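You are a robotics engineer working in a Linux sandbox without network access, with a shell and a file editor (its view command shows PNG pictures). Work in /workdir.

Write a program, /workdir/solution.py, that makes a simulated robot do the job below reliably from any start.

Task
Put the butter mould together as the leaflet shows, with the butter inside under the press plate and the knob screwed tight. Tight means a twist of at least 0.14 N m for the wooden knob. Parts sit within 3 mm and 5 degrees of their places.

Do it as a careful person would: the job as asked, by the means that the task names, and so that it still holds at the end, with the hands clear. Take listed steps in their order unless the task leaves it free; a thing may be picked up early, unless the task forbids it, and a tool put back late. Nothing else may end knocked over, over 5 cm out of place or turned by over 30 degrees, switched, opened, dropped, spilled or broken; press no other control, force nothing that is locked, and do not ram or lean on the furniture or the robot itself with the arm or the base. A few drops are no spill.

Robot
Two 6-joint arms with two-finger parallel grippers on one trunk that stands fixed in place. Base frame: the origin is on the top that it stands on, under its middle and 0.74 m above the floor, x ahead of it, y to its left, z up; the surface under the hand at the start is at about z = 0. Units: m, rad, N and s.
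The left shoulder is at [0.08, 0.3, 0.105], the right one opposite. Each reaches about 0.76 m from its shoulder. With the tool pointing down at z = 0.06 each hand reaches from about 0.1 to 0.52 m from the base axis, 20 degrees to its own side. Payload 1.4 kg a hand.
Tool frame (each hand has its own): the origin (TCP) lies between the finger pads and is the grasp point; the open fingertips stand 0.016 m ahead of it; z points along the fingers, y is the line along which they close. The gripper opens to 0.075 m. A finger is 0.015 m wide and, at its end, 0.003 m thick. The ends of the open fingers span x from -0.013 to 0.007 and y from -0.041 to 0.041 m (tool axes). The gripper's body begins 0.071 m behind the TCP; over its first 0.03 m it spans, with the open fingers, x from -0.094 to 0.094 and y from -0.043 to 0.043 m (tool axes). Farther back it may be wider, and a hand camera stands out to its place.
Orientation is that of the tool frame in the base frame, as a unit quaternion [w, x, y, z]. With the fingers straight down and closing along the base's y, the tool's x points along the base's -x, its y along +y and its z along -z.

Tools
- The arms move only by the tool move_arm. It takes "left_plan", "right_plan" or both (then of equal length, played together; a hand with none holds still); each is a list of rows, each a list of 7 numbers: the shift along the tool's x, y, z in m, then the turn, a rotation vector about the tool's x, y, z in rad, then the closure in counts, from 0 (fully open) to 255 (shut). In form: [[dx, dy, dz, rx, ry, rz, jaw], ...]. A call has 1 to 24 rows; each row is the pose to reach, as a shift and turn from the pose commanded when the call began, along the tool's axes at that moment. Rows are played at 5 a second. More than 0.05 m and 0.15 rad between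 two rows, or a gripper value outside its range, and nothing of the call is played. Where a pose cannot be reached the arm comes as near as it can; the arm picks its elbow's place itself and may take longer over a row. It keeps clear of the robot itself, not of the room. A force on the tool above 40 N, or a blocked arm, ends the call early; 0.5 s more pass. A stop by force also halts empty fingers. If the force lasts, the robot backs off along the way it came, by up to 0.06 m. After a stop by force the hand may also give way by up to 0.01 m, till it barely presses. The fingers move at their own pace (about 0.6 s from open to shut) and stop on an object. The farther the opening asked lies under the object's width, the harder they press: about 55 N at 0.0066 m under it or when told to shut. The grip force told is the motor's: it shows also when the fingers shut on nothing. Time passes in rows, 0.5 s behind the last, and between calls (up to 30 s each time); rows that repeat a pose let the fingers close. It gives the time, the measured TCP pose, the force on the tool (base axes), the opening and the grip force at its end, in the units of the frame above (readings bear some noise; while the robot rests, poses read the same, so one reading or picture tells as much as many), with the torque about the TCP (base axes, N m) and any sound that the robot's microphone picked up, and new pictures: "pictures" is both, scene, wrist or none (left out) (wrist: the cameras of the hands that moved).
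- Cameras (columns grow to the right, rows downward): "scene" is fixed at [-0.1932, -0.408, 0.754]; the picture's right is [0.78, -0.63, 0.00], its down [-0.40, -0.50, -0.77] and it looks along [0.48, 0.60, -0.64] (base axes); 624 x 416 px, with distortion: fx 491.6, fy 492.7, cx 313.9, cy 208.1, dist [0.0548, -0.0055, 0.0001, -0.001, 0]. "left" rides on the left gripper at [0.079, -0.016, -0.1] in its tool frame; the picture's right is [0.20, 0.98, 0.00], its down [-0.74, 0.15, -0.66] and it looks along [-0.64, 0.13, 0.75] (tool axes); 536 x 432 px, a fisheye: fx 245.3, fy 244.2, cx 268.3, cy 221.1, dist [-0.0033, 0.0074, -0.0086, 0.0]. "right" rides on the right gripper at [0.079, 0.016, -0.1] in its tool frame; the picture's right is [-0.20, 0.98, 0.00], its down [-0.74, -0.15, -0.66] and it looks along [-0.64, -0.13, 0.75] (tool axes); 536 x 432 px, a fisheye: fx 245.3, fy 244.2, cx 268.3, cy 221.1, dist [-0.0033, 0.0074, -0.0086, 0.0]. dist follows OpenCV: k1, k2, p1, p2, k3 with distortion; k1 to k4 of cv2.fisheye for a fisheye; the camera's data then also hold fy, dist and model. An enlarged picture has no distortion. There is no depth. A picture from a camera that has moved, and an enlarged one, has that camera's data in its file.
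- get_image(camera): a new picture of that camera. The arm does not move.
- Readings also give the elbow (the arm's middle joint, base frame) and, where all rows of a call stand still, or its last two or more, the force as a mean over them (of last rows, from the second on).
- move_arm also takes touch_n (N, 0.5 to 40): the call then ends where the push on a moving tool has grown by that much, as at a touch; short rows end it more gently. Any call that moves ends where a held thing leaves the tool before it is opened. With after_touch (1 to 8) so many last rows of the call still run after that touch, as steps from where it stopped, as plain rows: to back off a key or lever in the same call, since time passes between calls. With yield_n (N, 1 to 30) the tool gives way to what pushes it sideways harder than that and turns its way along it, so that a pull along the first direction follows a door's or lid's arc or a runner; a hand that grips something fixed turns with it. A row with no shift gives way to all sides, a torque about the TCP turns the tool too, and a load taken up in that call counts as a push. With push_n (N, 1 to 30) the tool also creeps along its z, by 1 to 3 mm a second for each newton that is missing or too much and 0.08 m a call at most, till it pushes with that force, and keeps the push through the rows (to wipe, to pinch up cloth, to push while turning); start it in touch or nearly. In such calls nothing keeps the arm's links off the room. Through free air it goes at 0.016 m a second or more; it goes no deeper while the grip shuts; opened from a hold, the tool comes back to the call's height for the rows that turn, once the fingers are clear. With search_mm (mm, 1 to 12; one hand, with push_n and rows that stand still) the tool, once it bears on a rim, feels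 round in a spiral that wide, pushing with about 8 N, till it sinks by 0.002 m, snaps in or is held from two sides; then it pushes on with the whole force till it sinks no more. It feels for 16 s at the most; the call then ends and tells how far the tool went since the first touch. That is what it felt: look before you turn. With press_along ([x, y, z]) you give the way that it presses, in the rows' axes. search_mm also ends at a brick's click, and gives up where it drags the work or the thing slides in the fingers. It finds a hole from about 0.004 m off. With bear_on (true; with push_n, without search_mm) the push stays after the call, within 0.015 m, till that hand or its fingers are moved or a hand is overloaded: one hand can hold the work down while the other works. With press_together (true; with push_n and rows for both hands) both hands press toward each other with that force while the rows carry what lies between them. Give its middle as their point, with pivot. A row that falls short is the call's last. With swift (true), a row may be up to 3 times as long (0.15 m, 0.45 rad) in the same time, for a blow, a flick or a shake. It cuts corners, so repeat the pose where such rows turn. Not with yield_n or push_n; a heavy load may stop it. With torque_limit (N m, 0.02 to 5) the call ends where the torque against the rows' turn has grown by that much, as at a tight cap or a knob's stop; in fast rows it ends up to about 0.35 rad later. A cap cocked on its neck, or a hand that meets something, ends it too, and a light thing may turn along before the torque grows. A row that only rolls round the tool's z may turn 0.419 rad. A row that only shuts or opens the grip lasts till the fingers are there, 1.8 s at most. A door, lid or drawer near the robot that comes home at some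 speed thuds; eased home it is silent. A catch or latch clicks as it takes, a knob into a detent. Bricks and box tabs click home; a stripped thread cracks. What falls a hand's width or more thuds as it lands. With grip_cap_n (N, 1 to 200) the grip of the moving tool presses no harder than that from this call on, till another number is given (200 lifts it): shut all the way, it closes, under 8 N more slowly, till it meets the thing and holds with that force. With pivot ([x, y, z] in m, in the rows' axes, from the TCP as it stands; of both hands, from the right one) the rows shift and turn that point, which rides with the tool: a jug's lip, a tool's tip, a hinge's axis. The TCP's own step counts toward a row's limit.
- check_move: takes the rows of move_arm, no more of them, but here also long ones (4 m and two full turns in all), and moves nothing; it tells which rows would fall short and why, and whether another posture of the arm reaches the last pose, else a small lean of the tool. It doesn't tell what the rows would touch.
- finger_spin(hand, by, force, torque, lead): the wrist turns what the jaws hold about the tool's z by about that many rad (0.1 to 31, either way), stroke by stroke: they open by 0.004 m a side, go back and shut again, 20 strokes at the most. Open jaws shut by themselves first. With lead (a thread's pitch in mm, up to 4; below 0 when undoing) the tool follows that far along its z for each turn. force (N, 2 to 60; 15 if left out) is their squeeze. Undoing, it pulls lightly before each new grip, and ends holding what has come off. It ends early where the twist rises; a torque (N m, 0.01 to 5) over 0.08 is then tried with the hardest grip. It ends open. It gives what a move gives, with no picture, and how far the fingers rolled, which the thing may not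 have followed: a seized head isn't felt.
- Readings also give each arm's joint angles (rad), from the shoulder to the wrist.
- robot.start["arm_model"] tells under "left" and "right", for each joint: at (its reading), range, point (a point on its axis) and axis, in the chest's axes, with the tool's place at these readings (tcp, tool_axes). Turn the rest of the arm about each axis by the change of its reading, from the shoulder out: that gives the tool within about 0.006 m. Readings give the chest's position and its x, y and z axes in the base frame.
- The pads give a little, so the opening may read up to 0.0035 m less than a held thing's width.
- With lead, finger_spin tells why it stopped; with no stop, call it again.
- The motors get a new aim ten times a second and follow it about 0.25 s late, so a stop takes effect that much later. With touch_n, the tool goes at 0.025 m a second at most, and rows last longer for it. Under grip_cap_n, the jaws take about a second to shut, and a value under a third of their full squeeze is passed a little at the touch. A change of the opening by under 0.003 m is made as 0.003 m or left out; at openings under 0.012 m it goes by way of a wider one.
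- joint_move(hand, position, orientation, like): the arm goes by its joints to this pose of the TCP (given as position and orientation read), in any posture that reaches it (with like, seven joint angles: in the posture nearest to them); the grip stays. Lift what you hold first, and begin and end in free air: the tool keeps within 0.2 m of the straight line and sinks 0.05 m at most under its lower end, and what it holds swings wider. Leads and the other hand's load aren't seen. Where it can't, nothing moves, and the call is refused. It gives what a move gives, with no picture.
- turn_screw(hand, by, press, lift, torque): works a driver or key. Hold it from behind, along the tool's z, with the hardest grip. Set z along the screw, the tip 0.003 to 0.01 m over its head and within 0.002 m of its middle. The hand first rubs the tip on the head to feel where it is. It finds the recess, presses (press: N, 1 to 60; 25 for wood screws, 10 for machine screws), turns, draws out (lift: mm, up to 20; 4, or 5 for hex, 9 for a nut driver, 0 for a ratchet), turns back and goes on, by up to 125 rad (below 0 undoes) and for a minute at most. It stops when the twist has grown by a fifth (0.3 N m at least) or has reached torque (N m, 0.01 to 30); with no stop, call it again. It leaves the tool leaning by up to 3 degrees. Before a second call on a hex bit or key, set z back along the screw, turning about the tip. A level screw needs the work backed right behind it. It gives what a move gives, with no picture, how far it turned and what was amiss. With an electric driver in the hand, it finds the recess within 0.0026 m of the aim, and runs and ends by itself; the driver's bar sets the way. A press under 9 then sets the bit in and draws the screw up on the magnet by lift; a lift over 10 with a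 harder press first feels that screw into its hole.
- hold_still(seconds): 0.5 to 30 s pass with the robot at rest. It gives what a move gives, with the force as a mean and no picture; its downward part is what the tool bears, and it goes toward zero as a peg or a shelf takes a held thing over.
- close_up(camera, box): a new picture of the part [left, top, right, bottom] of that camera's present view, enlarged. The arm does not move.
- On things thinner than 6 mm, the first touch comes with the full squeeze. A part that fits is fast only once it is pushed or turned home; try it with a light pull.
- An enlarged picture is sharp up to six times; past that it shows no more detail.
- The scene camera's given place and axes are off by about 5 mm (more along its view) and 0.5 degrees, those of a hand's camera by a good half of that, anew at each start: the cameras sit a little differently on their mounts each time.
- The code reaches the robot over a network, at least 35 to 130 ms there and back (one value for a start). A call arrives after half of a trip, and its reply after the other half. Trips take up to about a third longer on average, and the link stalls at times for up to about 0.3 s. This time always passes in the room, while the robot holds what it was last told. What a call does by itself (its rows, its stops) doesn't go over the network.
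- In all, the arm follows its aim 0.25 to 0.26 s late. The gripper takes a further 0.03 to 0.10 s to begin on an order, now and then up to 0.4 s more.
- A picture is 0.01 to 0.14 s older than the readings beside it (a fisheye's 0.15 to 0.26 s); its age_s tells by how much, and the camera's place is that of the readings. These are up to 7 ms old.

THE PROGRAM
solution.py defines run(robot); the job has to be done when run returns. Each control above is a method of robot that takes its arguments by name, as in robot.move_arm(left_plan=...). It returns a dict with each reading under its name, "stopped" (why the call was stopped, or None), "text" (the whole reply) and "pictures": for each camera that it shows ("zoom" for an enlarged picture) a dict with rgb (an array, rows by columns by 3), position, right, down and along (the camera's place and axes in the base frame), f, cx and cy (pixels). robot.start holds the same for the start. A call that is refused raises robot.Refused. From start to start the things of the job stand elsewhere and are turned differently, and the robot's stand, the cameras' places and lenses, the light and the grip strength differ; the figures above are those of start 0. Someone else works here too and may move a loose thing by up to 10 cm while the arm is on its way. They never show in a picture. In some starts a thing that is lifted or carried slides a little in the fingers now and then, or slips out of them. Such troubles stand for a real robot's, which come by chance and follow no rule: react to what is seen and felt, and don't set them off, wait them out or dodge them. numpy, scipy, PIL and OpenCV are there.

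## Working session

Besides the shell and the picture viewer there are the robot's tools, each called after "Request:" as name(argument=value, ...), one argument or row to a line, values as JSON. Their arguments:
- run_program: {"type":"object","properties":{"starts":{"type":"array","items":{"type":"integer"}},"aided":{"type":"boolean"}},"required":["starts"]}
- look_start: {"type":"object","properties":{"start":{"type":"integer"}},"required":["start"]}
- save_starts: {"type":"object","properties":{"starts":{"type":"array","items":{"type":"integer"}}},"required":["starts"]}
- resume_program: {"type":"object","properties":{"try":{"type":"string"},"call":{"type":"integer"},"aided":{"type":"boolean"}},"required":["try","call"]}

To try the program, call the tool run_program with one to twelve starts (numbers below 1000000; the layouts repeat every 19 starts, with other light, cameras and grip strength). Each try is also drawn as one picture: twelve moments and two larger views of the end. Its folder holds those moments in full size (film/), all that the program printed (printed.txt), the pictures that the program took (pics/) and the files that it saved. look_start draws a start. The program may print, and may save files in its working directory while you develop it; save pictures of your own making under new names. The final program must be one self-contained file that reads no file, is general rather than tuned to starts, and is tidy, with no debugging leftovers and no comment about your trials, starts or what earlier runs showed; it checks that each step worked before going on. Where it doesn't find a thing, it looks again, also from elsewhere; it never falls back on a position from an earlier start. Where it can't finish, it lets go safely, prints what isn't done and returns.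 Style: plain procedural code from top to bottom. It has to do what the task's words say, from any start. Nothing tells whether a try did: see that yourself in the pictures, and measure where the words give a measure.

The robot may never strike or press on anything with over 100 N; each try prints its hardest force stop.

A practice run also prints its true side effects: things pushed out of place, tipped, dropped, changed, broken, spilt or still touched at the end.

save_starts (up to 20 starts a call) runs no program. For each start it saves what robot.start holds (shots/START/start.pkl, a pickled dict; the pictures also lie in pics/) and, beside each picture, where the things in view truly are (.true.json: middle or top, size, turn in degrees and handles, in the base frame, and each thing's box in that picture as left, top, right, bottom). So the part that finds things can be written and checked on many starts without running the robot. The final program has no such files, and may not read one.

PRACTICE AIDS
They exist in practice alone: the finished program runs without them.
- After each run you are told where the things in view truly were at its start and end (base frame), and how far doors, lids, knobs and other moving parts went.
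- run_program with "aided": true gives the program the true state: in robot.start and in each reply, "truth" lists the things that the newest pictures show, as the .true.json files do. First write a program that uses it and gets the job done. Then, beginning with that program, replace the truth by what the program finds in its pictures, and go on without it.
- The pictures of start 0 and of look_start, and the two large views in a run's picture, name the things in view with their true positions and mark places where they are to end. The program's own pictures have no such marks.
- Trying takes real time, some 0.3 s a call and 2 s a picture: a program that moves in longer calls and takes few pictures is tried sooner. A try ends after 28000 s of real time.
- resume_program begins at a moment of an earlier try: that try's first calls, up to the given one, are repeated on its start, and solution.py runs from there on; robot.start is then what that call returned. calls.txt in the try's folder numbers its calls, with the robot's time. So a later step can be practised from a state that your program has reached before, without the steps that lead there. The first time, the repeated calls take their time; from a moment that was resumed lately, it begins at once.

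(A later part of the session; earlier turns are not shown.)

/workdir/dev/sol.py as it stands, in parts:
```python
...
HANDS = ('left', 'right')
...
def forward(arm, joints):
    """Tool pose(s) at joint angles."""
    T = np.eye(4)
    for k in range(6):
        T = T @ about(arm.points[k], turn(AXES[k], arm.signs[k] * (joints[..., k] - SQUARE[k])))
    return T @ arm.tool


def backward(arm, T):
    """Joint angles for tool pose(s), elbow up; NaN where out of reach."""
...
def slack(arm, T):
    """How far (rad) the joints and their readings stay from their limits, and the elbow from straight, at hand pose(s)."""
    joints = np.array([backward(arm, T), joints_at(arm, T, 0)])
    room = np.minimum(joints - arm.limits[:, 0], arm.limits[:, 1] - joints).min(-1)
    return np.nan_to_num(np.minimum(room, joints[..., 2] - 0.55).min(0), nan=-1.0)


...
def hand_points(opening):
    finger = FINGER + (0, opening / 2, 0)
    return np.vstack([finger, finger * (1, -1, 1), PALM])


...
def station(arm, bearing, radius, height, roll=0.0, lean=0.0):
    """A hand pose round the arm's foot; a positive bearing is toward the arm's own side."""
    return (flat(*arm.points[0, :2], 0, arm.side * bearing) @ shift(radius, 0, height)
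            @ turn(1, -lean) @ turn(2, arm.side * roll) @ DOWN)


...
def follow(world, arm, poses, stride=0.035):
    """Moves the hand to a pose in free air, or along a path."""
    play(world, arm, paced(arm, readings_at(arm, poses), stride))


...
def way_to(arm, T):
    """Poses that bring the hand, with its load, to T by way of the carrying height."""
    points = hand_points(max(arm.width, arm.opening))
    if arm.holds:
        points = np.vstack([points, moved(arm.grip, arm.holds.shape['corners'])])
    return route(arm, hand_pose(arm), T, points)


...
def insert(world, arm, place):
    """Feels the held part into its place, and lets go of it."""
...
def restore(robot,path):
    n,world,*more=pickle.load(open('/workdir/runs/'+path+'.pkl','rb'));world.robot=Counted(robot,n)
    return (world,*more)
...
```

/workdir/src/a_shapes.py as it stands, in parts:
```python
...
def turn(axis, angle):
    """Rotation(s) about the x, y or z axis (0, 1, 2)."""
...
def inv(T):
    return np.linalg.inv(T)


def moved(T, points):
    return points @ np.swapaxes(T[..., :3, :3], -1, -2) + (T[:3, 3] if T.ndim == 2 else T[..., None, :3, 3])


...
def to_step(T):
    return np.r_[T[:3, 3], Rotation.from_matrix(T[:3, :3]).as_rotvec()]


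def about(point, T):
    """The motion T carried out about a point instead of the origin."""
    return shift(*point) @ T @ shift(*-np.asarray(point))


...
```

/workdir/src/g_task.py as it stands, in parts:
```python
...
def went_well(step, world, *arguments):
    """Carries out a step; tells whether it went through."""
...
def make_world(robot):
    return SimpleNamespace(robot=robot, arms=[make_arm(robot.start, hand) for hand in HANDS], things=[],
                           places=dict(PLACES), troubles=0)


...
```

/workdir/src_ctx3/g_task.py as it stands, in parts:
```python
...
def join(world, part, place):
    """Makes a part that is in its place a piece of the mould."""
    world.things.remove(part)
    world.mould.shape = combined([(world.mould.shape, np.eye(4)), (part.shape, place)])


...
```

```bash
cd /workdir; cat dev/x_stats.py dev/x_resume.py dev/sum.sh build.py; ls runs | tail -20; ls runs/040_start36 | head -30; grep -n -A30 'CHECKPOINT clamp1' runs/040_start36/full.txt | cut -c1-200
```

```text
real_run=run
@logged
def run(robot):
    KEEP[0]=True;LIMIT[0]=5
    real_run(robot)
    print(open('full.txt').read().splitlines()[-1],file=sys.__stdout__)
@logged
def run(robot):
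    KEEP[0]=True;LIMIT[0]=6
    world,=restore(robot,open('/workdir/dev/resume.txt').read().split()[0])
    for arm in world.arms:
        arm.force=robot.start[arm.hand+'_finger_force']
        if arm.holds and not hasattr(arm.grasp,'skew'): arm.grasp.skew=np.eye(4)
    n=int(open('/workdir/dev/resume.txt').read().split()[1]);left=lambda:sum(map(len,world.places.values()));goal=left()-n
    world.troubles=0
    while left()>max(goal,0) and world.troubles<6:
        went_well(next_step,world,next(k for k in PLACES if world.places[k]))
    stand_down(world)
    print('left',left(),'troubles',world.troubles,file=sys.__stdout__)
#!/bin/bash
# anomalies of runs
for d in /workdir/runs/$1*; do echo "== $(basename $d)"; grep -a 'Trouble\|CHAOS\|relay\|False\|NUDG\|SEEK\|FAIL\|stopped in\|thud\|Error\|handover\|Not done' $d/full.txt | grep -av 'torque grew' | cut -c1-${2:-170}; done
import sys,glob,re
final='--final' in sys.argv
extra=[a for a in sys.argv[1:] if a.endswith('.py')]
src=''.join(open(f).read() for f in sorted(glob.glob('/workdir/src/[a-y]_*.py')))
if final:
    src=''.join(l for l in src.splitlines(True) if not l.rstrip().endswith('#dbg'))
else:
    src+=open('/workdir/src/z_debug.py').read()
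for f in extra: src+='\n\n'+open(f).read()
open('/workdir/dev/sol.py' if '--lib' in sys.argv else '/workdir/solution.py','w').write(src)
037_start14
038_start12
039_start18
040_start31
040_start32
040_start33
040_start34
040_start35
040_start36
040_start37
041_start33
042_start33
043_start33
044_start33
045_start33
046_start31
046_start32
046_start33
047_start33
048_start33
calls.txt
clamp1.pkl
clamp2.pkl
end1.pkl
end2.pkl
film
film.png
full.txt
k001_refit.pkl
k002_refit.pkl
k003_refit.pkl
k004_load.pkl
k004_work.pkl
k005_load.pkl
k005_work.pkl
k006_load.pkl
k006_work.pkl
k007_insp.pkl
k008_refit.pkl
k009_refit.pkl
k010_refit.pkl
k011_seek.pkl
k012_seek.pkl
k013_refit.pkl
k014_refit.pkl
k015_load.pkl
k015_refit.pkl
k016_refit.pkl
k017_load.pkl
k017_refit.pkl
99:CHECKPOINT clamp1 241
100-pick clamp right pitch 0.7 width 0.014 
101-  refit clamp 0.50 0.20 266 [-1.3  0.4  1.1 -0.3 -0.1 -0. ]
102-  alike ['68']
103-  refit clamp 0.51 0.21 266 [-0.  -0.4 -0.  -0.   0.1 -0.2]
104-  refit clamp 0.52 0.23 264 [-0.1 -0.1 -0.2 -0.   0.   0. ]
105-  refit clamp 0.49 0.21 266 [-0.  -0.  -0.1  0.  -0.1 -0. ]
106-  short [-23.7  -2.9  21.7  -1.1   0.5  -0.3]  then [-24.4  -3.8  21.6  -1.    0.4  -0.3] skew 0.0
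107-  width 0.0 45.5
108-Trouble: the clamp is not where it was.
109-CHECKPOINT trouble260 260
110-  search ['0.34', '0.08', '0.11', '0.17', '0.17', '0.34', '0.17', '0.18', '0.15', '0.20', '-0.01', '0.34']
111-SEEK clamp 3 0.34 (0.41) [ 188.3 -421.5    1.8] [-0. -0.  1.] ('err', array([-2.5,  1. ,  1.8]), 'tilt', 0, 'vs 2')
112-  search ['0.45', '0.21', '0.14', '0.19', '0.22', '0.45', '0.17', '0.17', '0.20', '0.19', '0.00', '0.45']
113-SEEK clamp 3 0.45 (0.46) [ 189.1 -422.6    1.6] [-0. -0.  1.] ('err', array([-1.7, -0.2,  1.6]), 'tilt', 0, 'vs 1')
114-pick clamp right pitch 0.7 width 0.014 
115-  refit clamp 0.46 0.22 267 [ 0.7 -0.2  1.7 -0.1 -0.6  0. ]
116-  alike ['56']
117-  refit clamp 0.46 0.27 262 [ 1.2  0.3 -0.3  0.5  0.5  0.1]
118-  refit clamp 0.47 0.22 262 [ 0.  -0.  -0.2  0.   0.  -0. ]
119-  refit clamp 0.48 0.26 262 [-0.  0.  0. -0.  0.  0.]
120-  short [-21.1   0.6  22.5   0.1   0.9  -0. ]  then [-21.5   0.2  22.2   0.1   0.8  -0.2] skew 0.0
121-  width 0.0 44.9
122-Trouble: the clamp is not where it was.
123-CHECKPOINT trouble295 295
124-  search ['0.39', '0.26', '0.17', '-0.05', '0.18', '0.40', '0.17', '0.20', '0.25', '0.19', '-0.03', '0.39']
125-SEEK clamp 3 0.39 (0.46) [ 188.4 -422.5    1.1] [0. 0. 1.] ('err', array([-2.5, -0.1,  1.1]), 'tilt', 0, 'vs 1')
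126-  search ['0.43', '0.21', '0.22', '0.27', '0.19', '0.43', '0.21', '0.05', '-0.26', '0.06', '0.00', '0.43']
127-SEEK clamp 3 0.43 (0.46) [ 189.8 -420.8    0.6] [ 0. -0.  1.] ('err', array([-0.9,  1.2,  0.6]), 'tilt', 0, 'vs 1')
128-pick clamp right pitch 0.7 width 0.014 
129-  refit clamp 0.53 0.35 273 [-1.  -2.   0.2 -0.1  0.4 -0.1]
```

```bash
cd /workdir/runs/040_start36; sed -n 240,262p calls.txt | cut -c1-260; ls pics | head -5; ls pics | wc -l; ls film; grep -n 'v0[2-4]' -r /dev/null; ls v0*clamp* | head -20
```

```text
240 478.3 s close_up
241 478.3 s close_up
242 484.5 s move_arm
243 488.9 s move_arm
244 490.8 s move_arm
245 490.9 s get_image
246 491.0 s close_up
247 492.4 s move_arm
248 492.5 s get_image
249 492.6 s close_up
250 493.6 s move_arm
251 493.7 s get_image
252 493.7 s close_up
253 494.8 s move_arm
254 495.5 s move_arm
255 495.6 s get_image
256 495.6 s close_up
257 496.9 s move_arm
258 498.0 s move_arm
259 499.2 s move_arm
260 501.0 s move_arm
261 506.9 s move_arm
262 510.3 s move_arm
000_left.json
000_left.png
000_right.json
000_right.png
000_scene.json
440
00_0s.png
01_30s.png
02_60s.png
03_107s.png
04_147s.png
05_237s.png
06_300s.png
07_381s.png
08_478s.png
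09_565s.png
10_718s.png
11_887s.png
v039_refit_clamp.jpg
v040_refit_clamp.jpg
v041_work_clamp.jpg
v042_work_clamp.jpg
v043_work_clamp.jpg
v044_insp_clamp.jpg
v045_refit_clamp.jpg
v046_refit_clamp.jpg
v047_refit_clamp.jpg
v048_refit_clamp.jpg
v049_seek_clamp.jpg
v050_seek_clamp.jpg
v051_refit_clamp.jpg
v052_refit_clamp.jpg
v053_refit_clamp.jpg
v054_refit_clamp.jpg
v055_seek_clamp.jpg
v056_seek_clamp.jpg
v057_refit_clamp.jpg
v058_refit_clamp.jpg
```

```bash
cd /workdir; cat > dev/x_stall.py <<'EOF'
def run(robot):
    world,=restore(robot,'040_start36/clamp1')
    r=world.robot
    orig=robot.move_arm
    class R(Counted):
        def move_arm(s,**kw):
            c=robot.check_move(**{k:v for k,v in kw.items() if k.endswith('_plan')})
            print('CHECK',c['text'][:500])
            rep=robot.move_arm(**kw);print('MOVE',len(list(kw.values())[0]),np.array(list(kw.values())[0][-1])*1000,rep['stopped'],'|',' '.join(l for l in rep['text'].splitlines() if 'left_' not in l and 'chest' not in l)[:600]);return rep
    world.robot=R(robot,r.n)
    went_well(next_step,world,'clamp')
EOF
python3 build.py dev/x_stall.py
```

```text
(no output)
```

Request:
resume_program(
  try="040_start36",
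  call=241,
  aided=true,
)

```text
start 36: the program ran to its end; ended at 503 s after 30 calls; force stops 0; side effects: none; picture: runs/049_start36/film.png
truly, at the start (base frame, m): mould base middle [0.3, 0.012, 0.011], turned -156.0 degrees; mould side middle [0.231, 0.3, 0.045], turned 114.0 degrees; mould end middle [0.452, 0.262, 0.04], turned -84.0 degrees; mould clamp middle [0.193, -0.159, 0.02], turned -81.0 degrees; mould side middle [0.286, 0.324, 0.045], turned 114.0 degrees; mould end middle [0.458, 0.202, 0.04], turned -84.0 degrees; mould clamp middle [0.191, -0.422, 0.02], turned 88.0 degrees; butter block middle [0.458, -0.221, 0.029], turned -90.0 degrees; press plate middle [0.477, -0.381, 0.016], turned -20.0 degrees; wooden knob middle [0.291, -0.146, 0.019], turned 57.0 degrees; end holder middle [0.455, 0.232, 0.012], turned -84.0 degrees; butter dish middle [0.458, -0.221, 0.005], turned -90.0 degrees; side holder middle [0.259, 0.312, 0.012], turned -66.0 degrees; leaflet middle [0.667, -0.058, 0.133], turned -94.0 degrees; scrubbing brush middle [0.71, 0.473, 0.042], turned -96.0 degrees
truly, at the end (base frame, m): mould base middle [0.3, 0.012, 0.011], turned -156.0 degrees; mould side middle [0.314, -0.019, 0.047], turned 24.0 degrees; mould end middle [0.36, 0.04, 0.052], turned -155.0 degrees; mould clamp middle [0.222, -0.023, 0.072], turned 25.0 degrees; mould side middle [0.285, 0.044, 0.047], turned -155.0 degrees; mould end middle [0.239, -0.015, 0.052], turned -156.0 degrees; mould clamp middle [0.191, -0.422, 0.02], turned 88.0 degrees; butter block middle [0.458, -0.221, 0.029], turned -90.0 degrees; press plate middle [0.477, -0.381, 0.016], turned -20.0 degrees; wooden knob middle [0.291, -0.146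, 0.019], turned 57.0 degrees; side holder middle [0.259, 0.312, 0.012], turned -66.0 degrees; butter dish middle [0.458, -0.221, 0.005], turned -90.0 degrees; end holder middle [0.455, 0.232, 0.012], turned -84.0 degrees
38] right hand out of reach, approached as far as the arm can: row 1 (row 1: the arm would meet the robot's body; short by 0.009 m and 0.035 rad) right joints allow a turn about the tool's z of: [0.175, 0.0]
  refit clamp 0.51 0.24 265 [-0.   0.  -0.   0.   0.2  0. ]
  short [-23.7  -2.4  21.5  -1.2   0.2  -0.6]CHECK every row is in reach
MOVE 2 [     0.3      0.4     -0.4     -2.4      0.8     -1.2 139000. ] None | clock: 498.8 right_position: [0.1962, -0.4238, 0.0863] right_orientation: [-0.001, 0.928, -0.017, 0.372] right_wrist_force: [0.1, 0.7, 0.4] right_ft_torque: [-0.02, 0.02, 0.0] right_width: 0.034 right_finger_force: 0.0 right_joint angles: [-1.656, -0.524, 0.0, 2.674, 1.059, 0.81, 1.494] right_elbow: [0.0701, -0.1891, 0.3338] right joints allow a turn about the tool's z of: [0.349, 0.0]
  then [-24.2  -3.2  21.6  -1.2   0.2  -0.7] skew 0.0
CHECK every row is in reach
MOVE 2 [    -0.      0.     -0.      0.      0.     -0. 255000.] None | clock: 500.1 right_position: [0.1963, -0.4237, 0.0863] right_orientation: [-0.001, 0.928, -0.016, 0.372] right_wrist_force: [0.2, -0.2, 0.5] right_mean force: [-0.06, -0.09, -0.38] right_ft_torque: [0.0, -0.05, 0.0] right_width: 0.0 right_finger_force: 45.5 right_joint angles: [-1.656, -0.522, 0.0, 2.672, 1.059, 0.81, 1.492] right_elbow: [0.0701, -0.1891, 0.3338] right joints allow a turn about the tool's z of: [0.175, -1.92]
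  width 0.0 45.5
CHECK every row is in reach
MOVE 2 [    -0.      0.     -0.      0.      0.     -0. 139000.] None | clock: 501.3 right_position: [0.1963, -0.4237, 0.0863] right_orientation: [-0.001, 0.928, -0.016, 0.372] right_wrist_force: [0.1, 0.1, -0.4] right_mean force: [0.08, -0.21, 0.11] right_ft_torque: [0.02, 0.02, 0.03] right_width: 0.034 right_finger_force: 0.0 right_joint angles: [-1.656, -0.522, 0.0, 2.672, 1.059, 0.81, 1.492] right_elbow: [0.0701, -0.1891, 0.3338] right joints allow a turn about the tool's z of: [0.349, 0.0]
CHECK every row is in reach
MOVE 6 [    18.6      0.9    -19.3     -3.1     -1.6     -4.1 139000. ] None | clock: 503.2 right_position: [0.1958, -0.4239, 0.1112] right_orientation: [0.001, 0.928, -0.015, 0.373] right_wrist_force: [0.4, 0.7, -1.4] right_ft_torque: [0.02, 0.04, 0.02] right_width: 0.034 right_finger_force: 0.0 right_joint angles: [-1.662, -0.56, 0.0, 2.587, 1.183, 0.81, 1.485] right_elbow: [0.0708, -0.18, 0.3289] right joints allow a turn about the tool's z of: [0.524, -2.094]
Trouble: the clamp is not where it was.
CHECKPOINT trouble249 249
```

```bash
cd /workdir; cut -c1-750 runs/049_start36/printed.txt | head -24; python3 - <<'EOF'
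import pickle,numpy as np
s=pickle.load(open('shots/36/start.pkl','rb'))
for k,v in s['arm_model']['right'].items(): print(k,np.round(v,3).tolist())
print(s['chest position'])
EOF
```

```text
pick clamp right pitch 0.7 width 0.014 
CHECK every row is in reach
MOVE 24 [   252.4     71.4    -24.8   -292.    -669.5   2855.7 139000. ] None | clock: 484.4 right_position: [0.2744, -0.2917, 0.1345] right_orientation: [-0.011, 0.437, 0.867, 0.239] right_wrist_force: [0.9, -0.4, 1.0] right_ft_torque: [0.0, 0.01, -0.02] right_width: 0.034 right_finger_force: 0.1 right_joint angles: [-0.426, -0.154, 0.0, 2.044, 1.255, 1.089, 0.506] right_elbow: [0.042, -0.292, 0.3658] right joints allow a turn about the tool's z of: [1.571, -2.793]
CHECK right hand would fall short: row 19, 20, 21, 22, 23, 24 (row 19: the arm would meet the robot's body; short by 0.01 m and 0.0 rad; no clear posture reaches the last pose from here; it does with the tool turned by [0.017, 0.262, 0.0] rad about the base axes)
MOVE 24 [   -61.1   -148.9    -20.1   -852.3   -167.    1941.3 139000. ] None | clock: 488.9 right_position: [0.1971, -0.425, 0.0876] right_orientation: [0.004, 0.927, -0.016, 0.375] right_wrist_force: [0.3, -0.6, 0.5] right_ft_torque: [0.01, 0.01, 0.0] right_width: 0.034 right_finger_force: 0.1 right_joint angles: [-1.655, -0.531, 0.0, 2.674, 1.052, 0.803, 1.499] right_elbow: [0.069, -0.187, 0.3331] right hand out of reach, approached as far as the arm can: row 19 (row 19: the arm would meet the robot's body; short by 0.011 m and 0.0 rad) right joints allow a turn about the tool's z of: [0.349, 0.0]
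CHECK every row is in reach
MOVE 7 [     0.2     -0.5      0.1     15.1     -8.6      9.6 139000. ] None | clock: 490.9 right_position: [0.1974, -0.4241, 0.0869] right_orientation: [-0.004, 0.928, -0.018, 0.372] right_wrist_force: [-0.6, -0.8, 1.1] right_ft_torque: [0.01, 0.03, -0.03] right_width: 0.034 right_finger_force: 0.0 right_joint angles: [-1.646, -0.522, 0.0, 2.669, 1.058, 0.81, 1.508] right_elbow: [0.0679, -0.1889, 0.3341] right joints allow a turn about the tool's z of: [0.349, -1.92]
  refit clamp 0.52 0.25 266 [-1.4  0.3  0.8 -0.3 -0.  -0. ]
  alike ['69']
CHECK right hand would fall short: row 1, 2, 3, 4, 5, 6, 7, 8, 9, 10, 11, 12, 13, 14 (row 1: the arm would meet the robot's body; short by 0.003 m and 0.017 rad; no clear posture reaches the last pose from here; it does with the tool turned by [0.0, 0.262, 0.0] rad about the base axes)
MOVE 14 [    -9.4     -3.9      1.6    -27.1      7.4    -19.1 139000. ] None | clock: 493.2 right_position: [0.1962, -0.4239, 0.0864] right_orientation: [0.0, 0.928, -0.017, 0.372] right_wrist_force: [0.0, 0.6, 0.2] right_ft_torque: [0.01, -0.02, -0.02] right_width: 0.034 right_finger_force: 0.1 right_joint angles: [-1.658, -0.524, 0.0, 2.672, 1.059, 0.81, 1.494] right_elbow: [0.0701, -0.1891, 0.3338] right hand out of reach, approached as far as the arm can: row 1 (row 1: the arm would meet the robot's body; short by 0.003 m and 0.017 rad) right joints allow a turn about the tool's z of: [0.175, 0.0]
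  refit clamp 0.52 0.27 266 [-0.  -0.5  0.6  0.   0.1 -0.2]
CHECK right hand would fall short: row 1, 2, 3, 4, 5, 6, 7, 8, 9, 10, 11, 12, 13, 14 (row 1: the arm would meet the robot's body; short by 0.004 m and 0.017 rad; no clear posture reaches the last pose from here; it does with the tool turned by [0.017, 0.262, 0.0] rad about the base axes)
MOVE 14 [    -7.7     -3.3      1.6    -21.8      6.3    -11.3 139000. ] None | clock: 494.7 right_position: [0.1962, -0.4239, 0.0864] right_orientation: [0.0, 0.928, -0.017, 0.372] right_wrist_force: [0.5, -0.3, 0.0] right_ft_torque: [0.02, -0.01, 0.01] right_width: 0.034 right_finger_force: 0.1 right_joint angles: [-1.656, -0.524, 0.0, 2.672, 1.058, 0.81, 1.494] right_elbow: [0.0701, -0.1891, 0.3338] right hand out of reach, approached as far as the arm can: row 1 (row 1: the arm would meet the robot's body; short by 0.004 m and 0.017 rad) right joints allow a turn about the tool's z of: [0.175, 0.0]
  refit clamp 0.50 0.23 266 [-0.2 -0.  -0.6 -0.1  0.   0. ]
CHECK right hand would fall short: row 1, 2, 3, 4, 5, 6, 7, 8, 9, 10, 11, 12, 13, 14 (row 1: the arm would meet the robot's body; short by 0.004 m and 0.017 rad; no clear posture reaches the last pose from here; it does with the tool turned by [0.017, 0.262, 0.0] rad about the base axes)
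MOVE 14 [    -8.3     -3.4      1.9    -22.8      6.3    -12.1 139000. ] None | clock: 496.2 right_position: [0.1962, -0.4239, 0.0863] right_orientation: [0.0, 0.928, -0.017, 0.372] right_wrist_force: [-0.1, -0.9, 0.6] right_ft_torque: [0.04, 0.02, 0.03] right_width: 0.034 right_finger_force: 0.0 right_joint angles: [-1.656, -0.524, 0.0, 2.672, 1.059, 0.81, 1.494] right_elbow: [0.0701, -0.1891, 0.3338] right hand out of reach, approached as far as the arm can: row 1 (row 1: the arm would meet the robot's body; short by 0.005 m and 0.017 rad) right joints allow a turn about the tool's z of: [0.175, 0.0]
CHECK right hand would fall short: row 1, 2, 3, 4, 5, 6 (row 1: the arm would meet the robot's body; short by 0.009 m and 0.035 rad; no clear posture reaches the last pose from here; it does with the tool turned by [0.017, 0.524, 0.0] rad about the base axes)
MOVE 6 [   -26.2     -3.6     20.7    -20.1      6.7     -9.5 139000. ] None | clock: 497.1 right_position: [0.1962, -0.4239, 0.0863] right_orientation: [-0.001, 0.928, -0.017, 0.372] right_wrist_force: [0.4, -0.3, 0.0] right_ft_torque: [-0.01, 0.04, 0.03] right_width: 0.034 right_finger_force: 0.1 right_joint angles: [-1.656, -0.524, 0.0, 2.672, 1.059, 0.81, 1.494] right_elbow: [0.0701, -0.1891, 0.3338] right hand out of reach, approached as far as the arm can: row 1 (row 1: the arm would meet the robot's body; short by 0.009 m and 0.035 rad) right joints allow a turn about the tool's z of: [0.175, 0.0]
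  refit clamp 0.51 0.24 265 [-0.   0.  -0.   0.   0.2  0. ]
  short [-23.7  -2.4  21.5  -1.2   0.2  -0.6]CHECK every row is in reach
MOVE 2 [     0.3      0.4     -0.4     -2.4      0.8     -1.2 139000. ] None | clock: 498.8 right_position: [0.1962, -0.4238, 0.0863] right_orientation: [-0.001, 0.928, -0.017, 0.372] right_wrist_force: [0.1, 0.7, 0.4] right_ft_torque: [-0.02, 0.02, 0.0] right_width: 0.034 right_finger_force: 0.0 right_joint angles: [-1.656, -0.524, 0.0, 2.674, 1.059, 0.81, 1.494] right_elbow: [0.0701, -0.1891, 0.3338] right joints allow a turn about the tool's z of: [0.349, 0.0]
  then [-24.2  -3.2  21.6  -1.2   0.2  -0.7] skew 0.0
CHECK every row is in reach
at [0.006, 0.461, 0.0, 1.275, 1.442, 1.56, 0.002]
range [[-2.583, 3.019], [-1.536, 2.059], [0.0, 0.0], [0.035, 3.054], [-1.536, 1.536], [0.035, 3.107], [-2.059, 2.059]]
point [[0.06, -0.3, -0.041], [0.08, -0.3, 0.0], [0.08, -0.3, 0.0], [0.198, -0.299, 0.236], [0.449, -0.298, 0.255], [0.486, -0.297, 0.18], [0.445, -0.297, 0.146]]
axis [[0.0, 0.0, 1.0], [-0.006, 1.0, 0.0], [0.0, 0.0, 0.0], [-0.006, 1.0, 0.0], [-0.006, 1.0, 0.0], [-0.999, -0.006, 0.036], [-0.036, 0.01, -0.999]]Traceback (most recent call last):
  File "<stdin>", line 3, in <module>
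    return _wrapfunc(a, 'round', decimals=decimals, out=out)
    return _wrapit(obj, method, *args, **kwds)
    result = getattr(arr, method)(*args, **kwds)
numpy._core._exceptions._UFuncOutputCastingError: Cannot cast ufunc 'multiply' output from dtype('float64') to dtype('bool') with casting rule 'same_kind'
```

View /workdir/runs/049_start36/film.png

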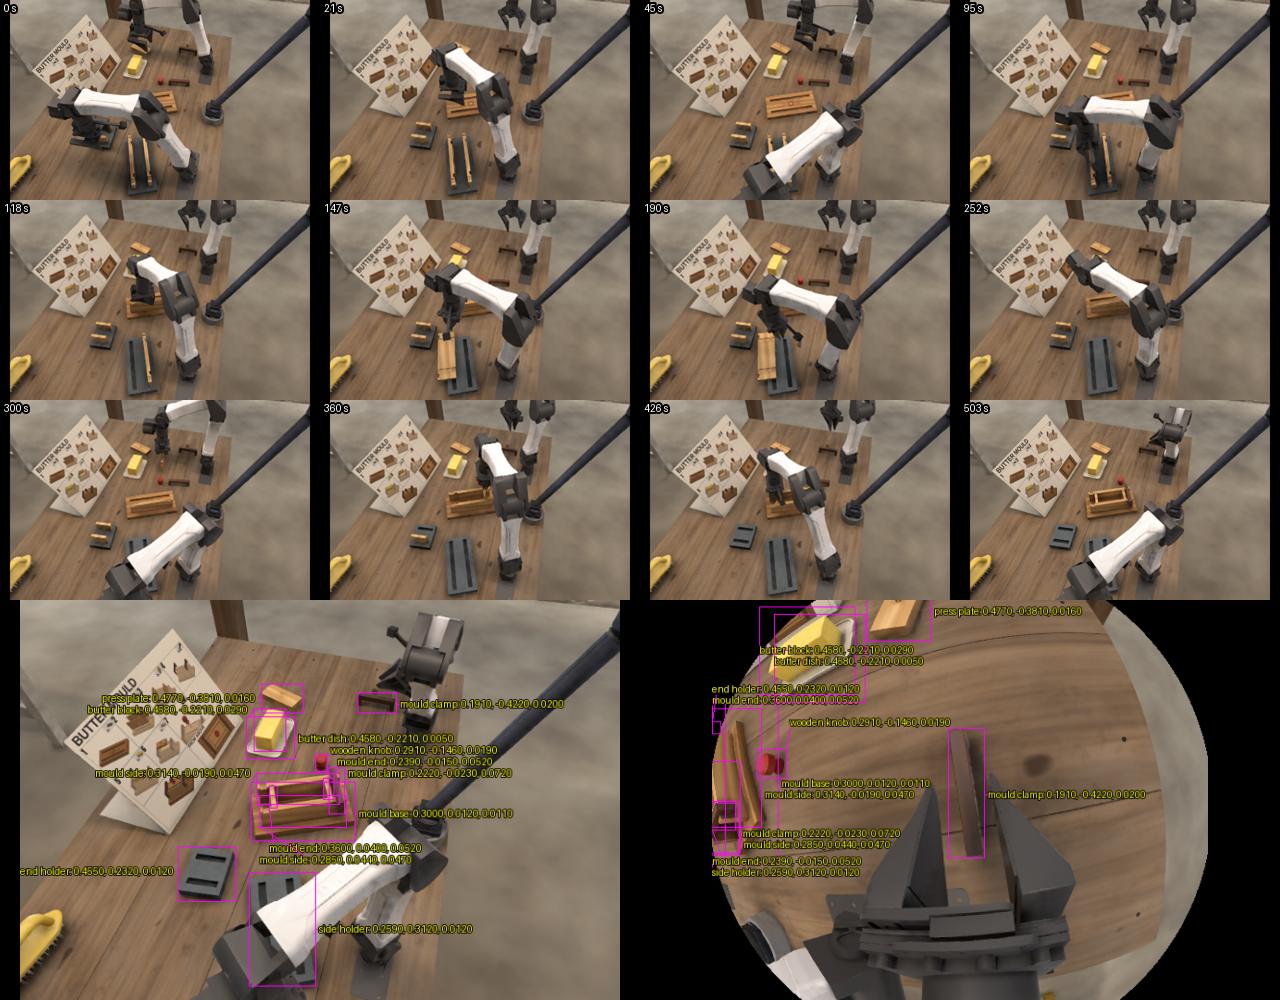

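```bash
cd /workdir; cat > dev/x_self.py <<'EOF'
def run(robot):
    world=make_world(robot);rng=np.random.default_rng(1);out=[]
    t0=time.time()
    for arm in world.arms:
        follow(world,arm,way_to(arm,station(arm,0.0,0.28,0.16)))
    n=0
    while n<1600:
        arm=world.arms[n%2]
        r=rng.uniform(0.08,0.36);b=rng.uniform(-1.5,1.3)
        T=station(arm,b,r,rng.uniform(0.01,0.2),0)
        lean=rng.uniform(0,1.1);d=rng.uniform(0,2*np.pi)
        T=about(T[:3,3],turn(2,d)@turn(1,lean)@turn(2,-d))@T@turn(2,rng.uniform(-2.5,2.5))
        if slack(arm,T)<0.04 or T[0,3]<0.1: continue
        q=backward(arm,T)
        if q[2]<1.9: continue
        if moved(T,hand_points(0.03))[:,2].min()<-0.002: continue
        path=forward(arm,np.linspace(arm.joints,q,7)[1:])
        rows=[[*map(float,to_step(P)),0] for P in inv(arm.aim)@path]
        try: c=robot.check_move(**{arm.hand+'_plan':rows})
        except robot.Refused as e: print('refused',e);n+=1;continue
        out.append((arm.hand,q,T,c['text']));n+=1
    pickle.dump((out,world.arms),open('self.pkl','wb'))
    print(sum('body' in o[3] for o in out),len(out),time.time()-t0, list(c.keys()))
EOF
python3 build.py dev/x_self.py
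```

```text
(no output)
```

Request:
run_program(
  starts=[36],
  aided=true,
)

```text
start 36: the program ran to its end; ended at 103 s after 1602 calls; force stops 0; side effects: none; picture: runs/050_start36/film.png
truly, at the start (base frame, m): mould base middle [0.3, 0.012, 0.011], turned -156.0 degrees; mould side middle [0.231, 0.3, 0.045], turned 114.0 degrees; mould end middle [0.452, 0.262, 0.04], turned -84.0 degrees; mould clamp middle [0.193, -0.159, 0.02], turned -81.0 degrees; mould side middle [0.286, 0.324, 0.045], turned 114.0 degrees; mould end middle [0.458, 0.202, 0.04], turned -84.0 degrees; mould clamp middle [0.191, -0.422, 0.02], turned 88.0 degrees; butter block middle [0.458, -0.221, 0.029], turned -90.0 degrees; press plate middle [0.477, -0.381, 0.016], turned -20.0 degrees; wooden knob middle [0.291, -0.146, 0.019], turned 57.0 degrees; end holder middle [0.455, 0.232, 0.012], turned -84.0 degrees; butter dish middle [0.458, -0.221, 0.005], turned -90.0 degrees; side holder middle [0.259, 0.312, 0.012], turned -66.0 degrees; leaflet middle [0.667, -0.058, 0.133], turned -94.0 degrees; scrubbing brush middle [0.71, 0.473, 0.042], turned -96.0 degrees
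truly, at the end (base frame, m): mould base middle [0.3, 0.012, 0.011], turned -156.0 degrees; mould side middle [0.231, 0.3, 0.045], turned 114.0 degrees; mould end middle [0.452, 0.262, 0.04], turned -84.0 degrees; mould clamp middle [0.193, -0.159, 0.02], turned -81.0 degrees; mould side middle [0.286, 0.324, 0.045], turned 114.0 degrees; mould end middle [0.458, 0.202, 0.04], turned -84.0 degrees; mould clamp middle [0.191, -0.422, 0.02], turned 88.0 degrees; butter block middle [0.458, -0.221, 0.029], turned -90.0 degrees; press plate middle [0.477, -0.381, 0.016], turned -20.0 degrees; wooden knob middle [0.291, -0.146, 0.019], turned 57.0 degrees; side holder middle [0.259, 0.312, 0.012], turned -66.0 degrees; end holder middle [0.455, 0.232, 0.012], turned -84.0 degrees; butter dish middle [0.458, -0.221, 0.005], turned -90.0 degrees; leaflet middle [0.667, -0.058, 0.133], turned -94.0 degrees; scrubbing brush middle [0.71, 0.473, 0.042], turned -96.0 degrees
261 1600 143.31937265396118 ['stopped', 'text', 'every row is in reach', 'truth', 'pictures']
```

```bash
cd /workdir; python3 build.py --lib; cat > dev/t_self.py <<'EOF'
import sys;sys.path.insert(0,'/workdir/dev')
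from sol import *
import re,collections
out,arms=pickle.load(open('/workdir/runs/050_start36/self.pkl','rb'))
print(collections.Counter(re.sub(r'[-\d.]+','#',o[3])[:130] for o in out).most_common(8))
np.set_printoptions(precision=3)
print(arms[1].points)
rows=[]
for hand,q,T,text in out:
    arm=arms[HANDS.index(hand)]
    bad='body' in text
    w=moved(T@inv(arm.tool),arm.points[5])-arm.points[0]
    P=moved(T,hand_points(0.075))-arm.points[0]
    rows.append((bad,q[2],np.hypot(*w[:2]),w[2],np.hypot(P[:,0],P[:,1]).min(),q[1],q[3],q[4],q[5]*arm.side,np.hypot(*(T[:2,3]-arm.points[0,:2])),np.hypot(*moved(T,hand_points(.075))[:,:2].T).min()))
R=np.array(rows)
for k,n in ((1,'elbow'),(2,'wrist r'),(4,'hand r'),(10,'pole')):
    edges=np.quantile(R[:,k],np.linspace(0,1,21))
    print(n,[('%.3f'%a,'%.2f'%R[(R[:,k]>=a)&(R[:,k]<=b),0].mean()) for a,b in zip(edges,edges[1:])])
np.save('/workdir/dev/self.npy',R)
im=np.full((700,1400,3),255,np.uint8)
for r in R:
    c=(0,0,255) if r[0] else (0,160,0)
    cv2.circle(im,(int(r[2]*2000),int(690-r[3]*1500)),3,c,-1)
    cv2.circle(im,(700+int((r[1]-1.8)*500),int(690-r[4]*2000)),3,c,-1)
cv2.imwrite('/workdir/pics/self.png',im)
EOF
python3 dev/t_self.py
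```

```text
[('every row is in reach', 1319), ("right hand would fall short: row # (row #: the arm would meet the robot's body; short by # m and # rad; no clear posture reaches t", 87), ("left hand would fall short: row # (row #: the arm would meet the robot's body; short by # m and # rad; no clear posture reaches th", 86), ("right hand would fall short: row #, # (row #: the arm would meet the robot's body; short by # m and # rad; no clear posture reache", 42), ("left hand would fall short: row #, # (row #: the arm would meet the robot's body; short by # m and # rad; no clear posture reaches", 38), ('right hand would fall short: row # (row #: joint # at its end (# is at the shoulder); short by # m and # rad; another posture of t', 11), ('left hand would fall short: row # (row #: joint # at its end (# is at the shoulder); short by # m and # rad; another posture of th', 5), ("left hand would fall short: row #, #, # (row #: the arm would meet the robot's body; short by # m and # rad; no clear posture reac", 5)]
[[ 0.06  -0.3    0.064]
 [ 0.08  -0.3    0.105]
 [ 0.08  -0.3    0.369]
 [ 0.325 -0.3    0.429]
 [ 0.325 -0.3    0.355]
 [ 0.325 -0.3    0.355]]
elbow [('1.901', '0.00'), ('1.948', '0.00'), ('1.993', '0.00'), ('2.030', '0.00'), ('2.068', '0.00'), ('2.106', '0.00'), ('2.140', '0.01'), ('2.178', '0.00'), ('2.207', '0.00'), ('2.243', '0.03'), ('2.276', '0.07'), ('2.310', '0.06'), ('2.350', '0.15'), ('2.384', '0.24'), ('2.428', '0.29'), ('2.477', '0.44'), ('2.520', '0.53'), ('2.569', '0.44'), ('2.648', '0.57'), ('2.735', '0.44')]
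wrist r [('0.011', '0.70'), ('0.082', '0.53'), ('0.103', '0.56'), ('0.120', '0.41'), ('0.132', '0.26'), ('0.143', '0.17'), ('0.155', '0.15'), ('0.165', '0.17'), ('0.174', '0.12'), ('0.184', '0.05'), ('0.195', '0.04'), ('0.204', '0.04'), ('0.213', '0.00'), ('0.223', '0.03'), ('0.234', '0.00'), ('0.244', '0.01'), ('0.255', '0.01'), ('0.265', '0.00'), ('0.278', '0.00'), ('0.293', '0.00')]
hand r [('0.001', '0.74'), ('0.005', '0.54'), ('0.019', '0.60'), ('0.031', '0.40'), ('0.040', '0.46'), ('0.050', '0.29'), ('0.059', '0.14'), ('0.069', '0.04'), ('0.080', '0.03'), ('0.088', '0.03'), ('0.098', '0.00'), ('0.107', '0.00'), ('0.117', '0.00'), ('0.128', '0.00'), ('0.139', '0.00'), ('0.148', '0.00'), ('0.159', '0.00'), ('0.172', '0.00'), ('0.187', '0.01'), ('0.208', '0.00')]
pole [('0.001', '0.04'), ('0.067', '0.09'), ('0.103', '0.17'), ('0.128', '0.17'), ('0.153', '0.31'), ('0.173', '0.31'), ('0.196', '0.16'), ('0.214', '0.28'), ('0.237', '0.30'), ('0.255', '0.25'), ('0.276', '0.21'), ('0.291', '0.26'), ('0.306', '0.29'), ('0.323', '0.25'), ('0.340', '0.09'), ('0.357', '0.05'), ('0.376', '0.01'), ('0.394', '0.01'), ('0.417', '0.00'), ('0.453', '0.00')]
```

View /workdir/pics/self.png

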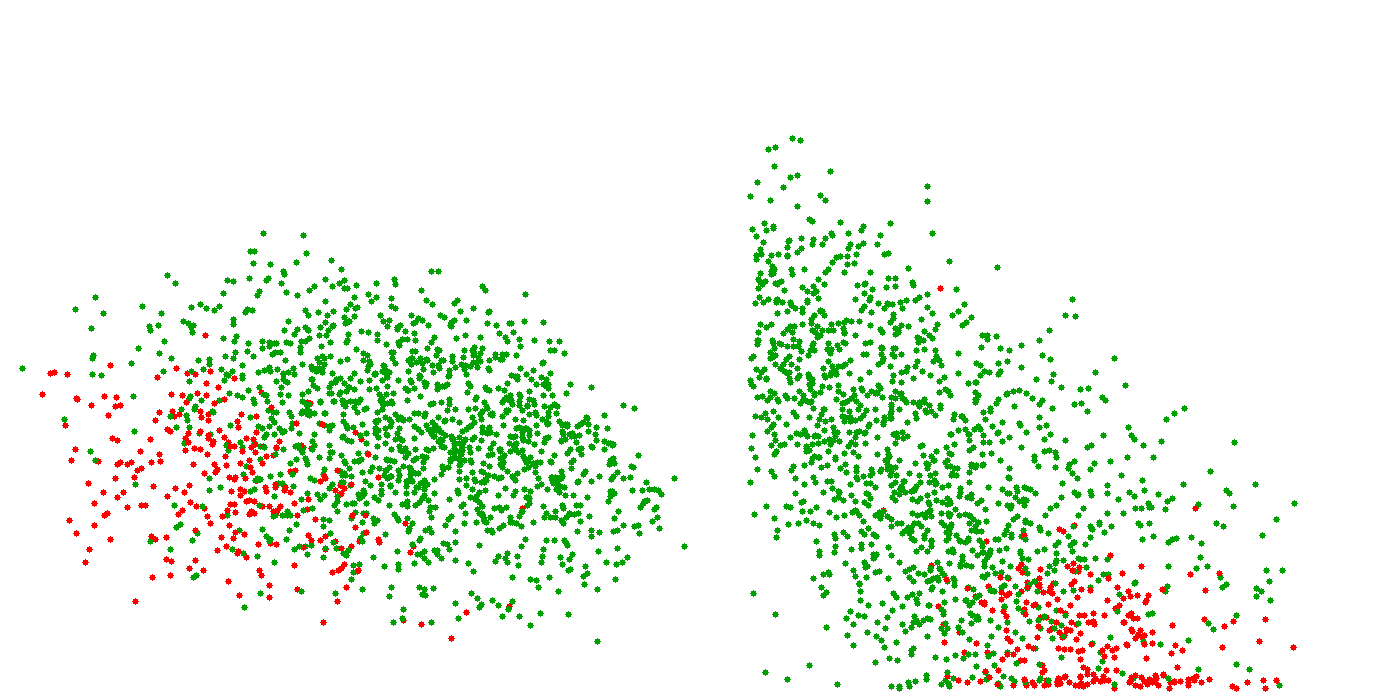

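```bash
cd /workdir; cat > dev/t_self2.py <<'EOF'
import sys;sys.path.insert(0,'/workdir/dev')
from sol import *
from scipy.optimize import minimize
out,arms=pickle.load(open('/workdir/runs/050_start36/self.pkl','rb'))
np.set_printoptions(precision=3)
arm=arms[1]
print('wrist in tool',moved(inv(arm.tool),arm.points[5]))
y=np.array(['body' in o[3] for o in out]);Ts=np.array([o[2] for o in out]);q=np.array([o[1] for o in out])
foot=np.array([arms[HANDS.index(o[0])].points[0] for o in out]);foot[:,2]=0
def seg(P,a,b):
    d=b-a;t=np.clip(((P-a)*d).sum(-1)/(d*d).sum(-1),0,1);return np.linalg.norm(P-a-t[...,None]*d,axis=-1)
head=np.stack([np.cos(q[:,0]),np.sin(q[:,0]),0*q[:,0]],1)
S=foot+0.02*head+(0,0,.105)
E=S+0.264*(np.sin(q[:,1:2])*head+np.cos(q[:,1:2])*(0,0,1))
H=moved(Ts,hand_points(0.075))
def rep(n,d):
    o=np.argsort(d);ys=y[o];err=np.cumsum(~ys)+(ys.sum()-np.cumsum(ys));k=err.argmin()
    thr=np.sort(d[y])[[-1,-2,-3,-6,-12]]
    print(n,'best thr %.3f errs %d'%(d[o][k],err[k]),'top bad',thr,'good below',[(d[~y]<t).sum() for t in thr])
rep('foot',seg(H,foot[:,None],S[:,None]).min(1));rep('upper',seg(H,S[:,None],E[:,None]).min(1))
rep('shoulder',np.linalg.norm(H-S[:,None],axis=-1).min(1))
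W=moved(Ts,moved(inv(arm.tool),arm.points[5])[None])[:,0]
rep('wrist-shoulder',np.linalg.norm(W-S,axis=1))
for K in (1,2,3):
  best=None
  for seed in range(6):
    rng=np.random.default_rng(seed)
    def D(x):
        P=moved(Ts,x[2:].reshape(K,4)[:,:3]/10)
        return (seg(P,foot[:,None]+(0,0,x[0]/10),foot[:,None]+(0,0,x[1]/10))-x[2:].reshape(K,4)[:,3]/10).min(1)
    f=lambda x:np.minimum(np.logaddexp(0,np.where(y,1,-1)*D(x)/.004),6+np.log1p(abs(D(x))*100)).sum()
    x0=np.r_[0.2,1.1,np.c_[rng.uniform((-.9,-.2,-2),(.9,.2,0),(K,3)),[1.0]*K].ravel()]
    r=minimize(f,x0,method='BFGS',options=dict(maxiter=150))
    if best is None or r.fun<best.fun: best=r
  print(K,best.fun,best.x[:2]/10,best.x[2:].reshape(K,4)/10);rep('fit',D(best.x))
EOF
python3 dev/t_self2.py
```

```text
wrist in tool [-0.044 -0.    -0.167]
foot best thr 0.045 errs 81 top bad [0.245 0.113 0.095 0.086 0.07 ] good below [np.int64(1320), np.int64(532), np.int64(362), np.int64(294), np.int64(162)]
upper best thr 0.037 errs 128 top bad [0.218 0.132 0.099 0.074 0.061] good below [np.int64(1311), np.int64(843), np.int64(554), np.int64(343), np.int64(225)]
shoulder best thr 0.045 errs 84 top bad [0.246 0.132 0.121 0.094 0.082] good below [np.int64(1323), np.int64(712), np.int64(600), np.int64(355), np.int64(236)]
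wrist-shoulder best thr 0.164 errs 179 top bad [0.292 0.275 0.232 0.219 0.203] good below [np.int64(1114), np.int64(965), np.int64(529), np.int64(404), np.int64(263)]
1 331.99485700194964 [-1.37   0.075] [[-0.008 -0.    -0.087  0.147]]
fit best thr -0.000 errs 87 top bad [0.146 0.032 0.032 0.028 0.02 ] good below [np.int64(1185), np.int64(251), np.int64(249), np.int64(208), np.int64(147)]
2 174.88666481804094 [0.02  0.087] [[ 0.084  0.002 -0.106  0.088]
 [-0.032  0.    -0.056  0.136]]
fit best thr -0.003 errs 56 top bad [0.159 0.048 0.046 0.019 0.012] good below [np.int64(1217), np.int64(372), np.int64(357), np.int64(138), np.int64(94)]
3 173.02945157167852 [-0.006  0.088] [[ 0.084  0.002 -0.107  0.087]
 [-0.032  0.001 -0.057  0.136]
 [ 0.086 -0.052  0.022  0.002]]
fit best thr -0.001 errs 55 top bad [0.158 0.048 0.046 0.019 0.012] good below [np.int64(1214), np.int64(370), np.int64(359), np.int64(138), np.int64(88)]
```

```bash
cd /workdir; cat >> dev/t_self2.py <<'EOF'
EOF
python3 - <<'EOF'
s=open('/workdir/dev/t_self2.py').read()
s=s[:s.index("rep('foot'")]+'''
C=foot+(0,0,0.064)
best=None
for seed in range(5):
    rng=np.random.default_rng(seed)
    def D(x):
        B=x.reshape(2,3)/10
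        P=moved(Ts,np.c_[B[:,0],0*B[:,0],B[:,1]])
        return (np.linalg.norm(P-C[:,None],axis=-1)-B[:,2]).min(1)
    f=lambda x:np.minimum(np.logaddexp(0,np.where(y,1,-1)*D(x)/.004)*np.where(y,3,1),10+np.log1p(abs(D(x))*100)).sum()
    r=minimize(f,np.array([.84,-1.06,1,-.3,-.56,1.4])+rng.normal(0,.2,6),method='BFGS',options=dict(maxiter=150))
    if best is None or r.fun<best.fun: best=r
print(best.fun,best.x.reshape(2,3)/10);d=D(best.x);rep('fit',d)
for m in (0,.005,.01,.015,.02): print(m,(y&(d>m)).sum(),(~y&(d<m)).sum())
for k in np.nonzero(y&(d>0.005))[0]: print('%.3f'%d[k],Ts[k,:3,3],Ts[k,:3,2],q[k],out[k][3][20:130])
'''
open('/workdir/dev/t_self3.py','w').write(s)
EOF
python3 dev/t_self3.py
```

```text
wrist in tool [-0.044 -0.    -0.167]
322.46292450415854 [[ 0.082 -0.096  0.105]
 [-0.031 -0.053  0.148]]
fit best thr -0.005 errs 65 top bad [0.151 0.043 0.038 0.012 0.008] good below [np.int64(1218), np.int64(386), np.int64(333), np.int64(135), np.int64(103)]
0 19 60
0.005 14 91
0.01 8 118
0.015 4 150
0.02 4 190
0.027 [0.122 0.411 0.04 ] [ 0.283 -0.684 -0.673] [-1.526  0.41   2.167  1.347  1.251  0.1  ]  short: row 6 (row 6: the arm would meet the robot's body; short by 0.01 m and 0.105 rad; no clear posture rea
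0.012 [0.121 0.123 0.033] [ 0.036 -0.516 -0.856] [ 0.654 -0.714  2.81   0.664  1.174  1.275]  short: row 6 (row 6: the arm would meet the robot's body; short by 0.007 m and 0.017 rad; no clear posture re
0.043 [0.162 0.417 0.13 ] [-0.216  0.721 -0.658] [-0.011 -0.237  2.288  1.396  2.379  0.162]  short: row 6 (row 6: the arm would meet the robot's body; short by 0.006 m and 0.017 rad; no clear posture re
0.008 [0.22  0.249 0.077] [ 0.34   0.21  -0.917] [ 0.691 -0.396  2.364  1.034  1.958  0.   ]  short: row 6 (row 6: the arm would meet the robot's body; short by 0.006 m and 0.035 rad; no clear posture re
0.012 [ 0.125 -0.425  0.103] [ 0.784  0.164 -0.598] [-1.853 -0.027  2.26   1.47   0.785 -0.743] l short: row 6 (row 6: the arm would meet the robot's body; short by 0.004 m and 0.07 rad; no clear posture re
0.011 [ 0.108 -0.439  0.143] [ 0.426 -0.429 -0.796] [-1.681 -0.797  2.296  1.198  1.08  -0.403] l short: row 6 (row 6: the arm would meet the robot's body; short by 0.003 m and 0.017 rad; no clear posture r
0.013 [ 0.17  -0.369  0.102] [ 0.648  0.397 -0.65 ] [-1.474 -0.161  2.375  1.401  0.818 -0.367] l short: row 6 (row 6: the arm would meet the robot's body; short by 0.011 m and 0.244 rad; no clear posture r
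0.007 [0.166 0.318 0.079] [ 0.062 -0.602 -0.796] [-0.76  -0.127  2.319  1.385  1.07  -0.552]  short: row 6 (row 6: the arm would meet the robot's body; short by 0.009 m and 0.035 rad; no clear posture re
0.151 [ 0.125 -0.015  0.056] [ 0.763 -0.251 -0.595] [ 1.7   -0.011  2.282  0.622  2.482  1.785]  short: row 6 (row 6: the arm would meet the robot's body; short by 0.061 m and 0.244 rad; no clear posture re
0.009 [0.222 0.277 0.125] [ 0.401 -0.403 -0.823] [-0.779 -0.666  2.482  1.321  0.967  1.329]  short: row 6 (row 6: the arm would meet the robot's body; short by 0.003 m and 0.052 rad; no clear posture re
0.008 [0.196 0.212 0.106] [ 0.011 -0.344 -0.939] [-0.069 -0.607  2.417  1.344  1.221  1.81 ]  short: row 6 (row 6: the arm would meet the robot's body; short by 0.005 m and 0.07 rad; no clear posture rea
0.009 [ 0.177 -0.37   0.153] [ 0.811 -0.036 -0.584] [-1.636 -0.675  2.361  1.485  0.624 -0.571] l short: row 6 (row 6: the arm would meet the robot's body; short by 0.009 m and 0.279 rad; no clear posture r
0.038 [0.139 0.487 0.022] [ 0.693  0.347 -0.632] [-1.644 -0.587  2.791  0.5    0.771 -1.092]  short: row 6 (row 6: the arm would meet the robot's body; short by 0.036 m and 0.192 rad; another posture of 
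0.006 [ 0.115 -0.443  0.035] [ 0.169 -0.255 -0.952] [-1.555 -0.597  2.618  0.856  1.404  0.596] l short: row 6 (row 6: the arm would meet the robot's body; short by 0.01 m and 0.087 rad; no clear posture re
```

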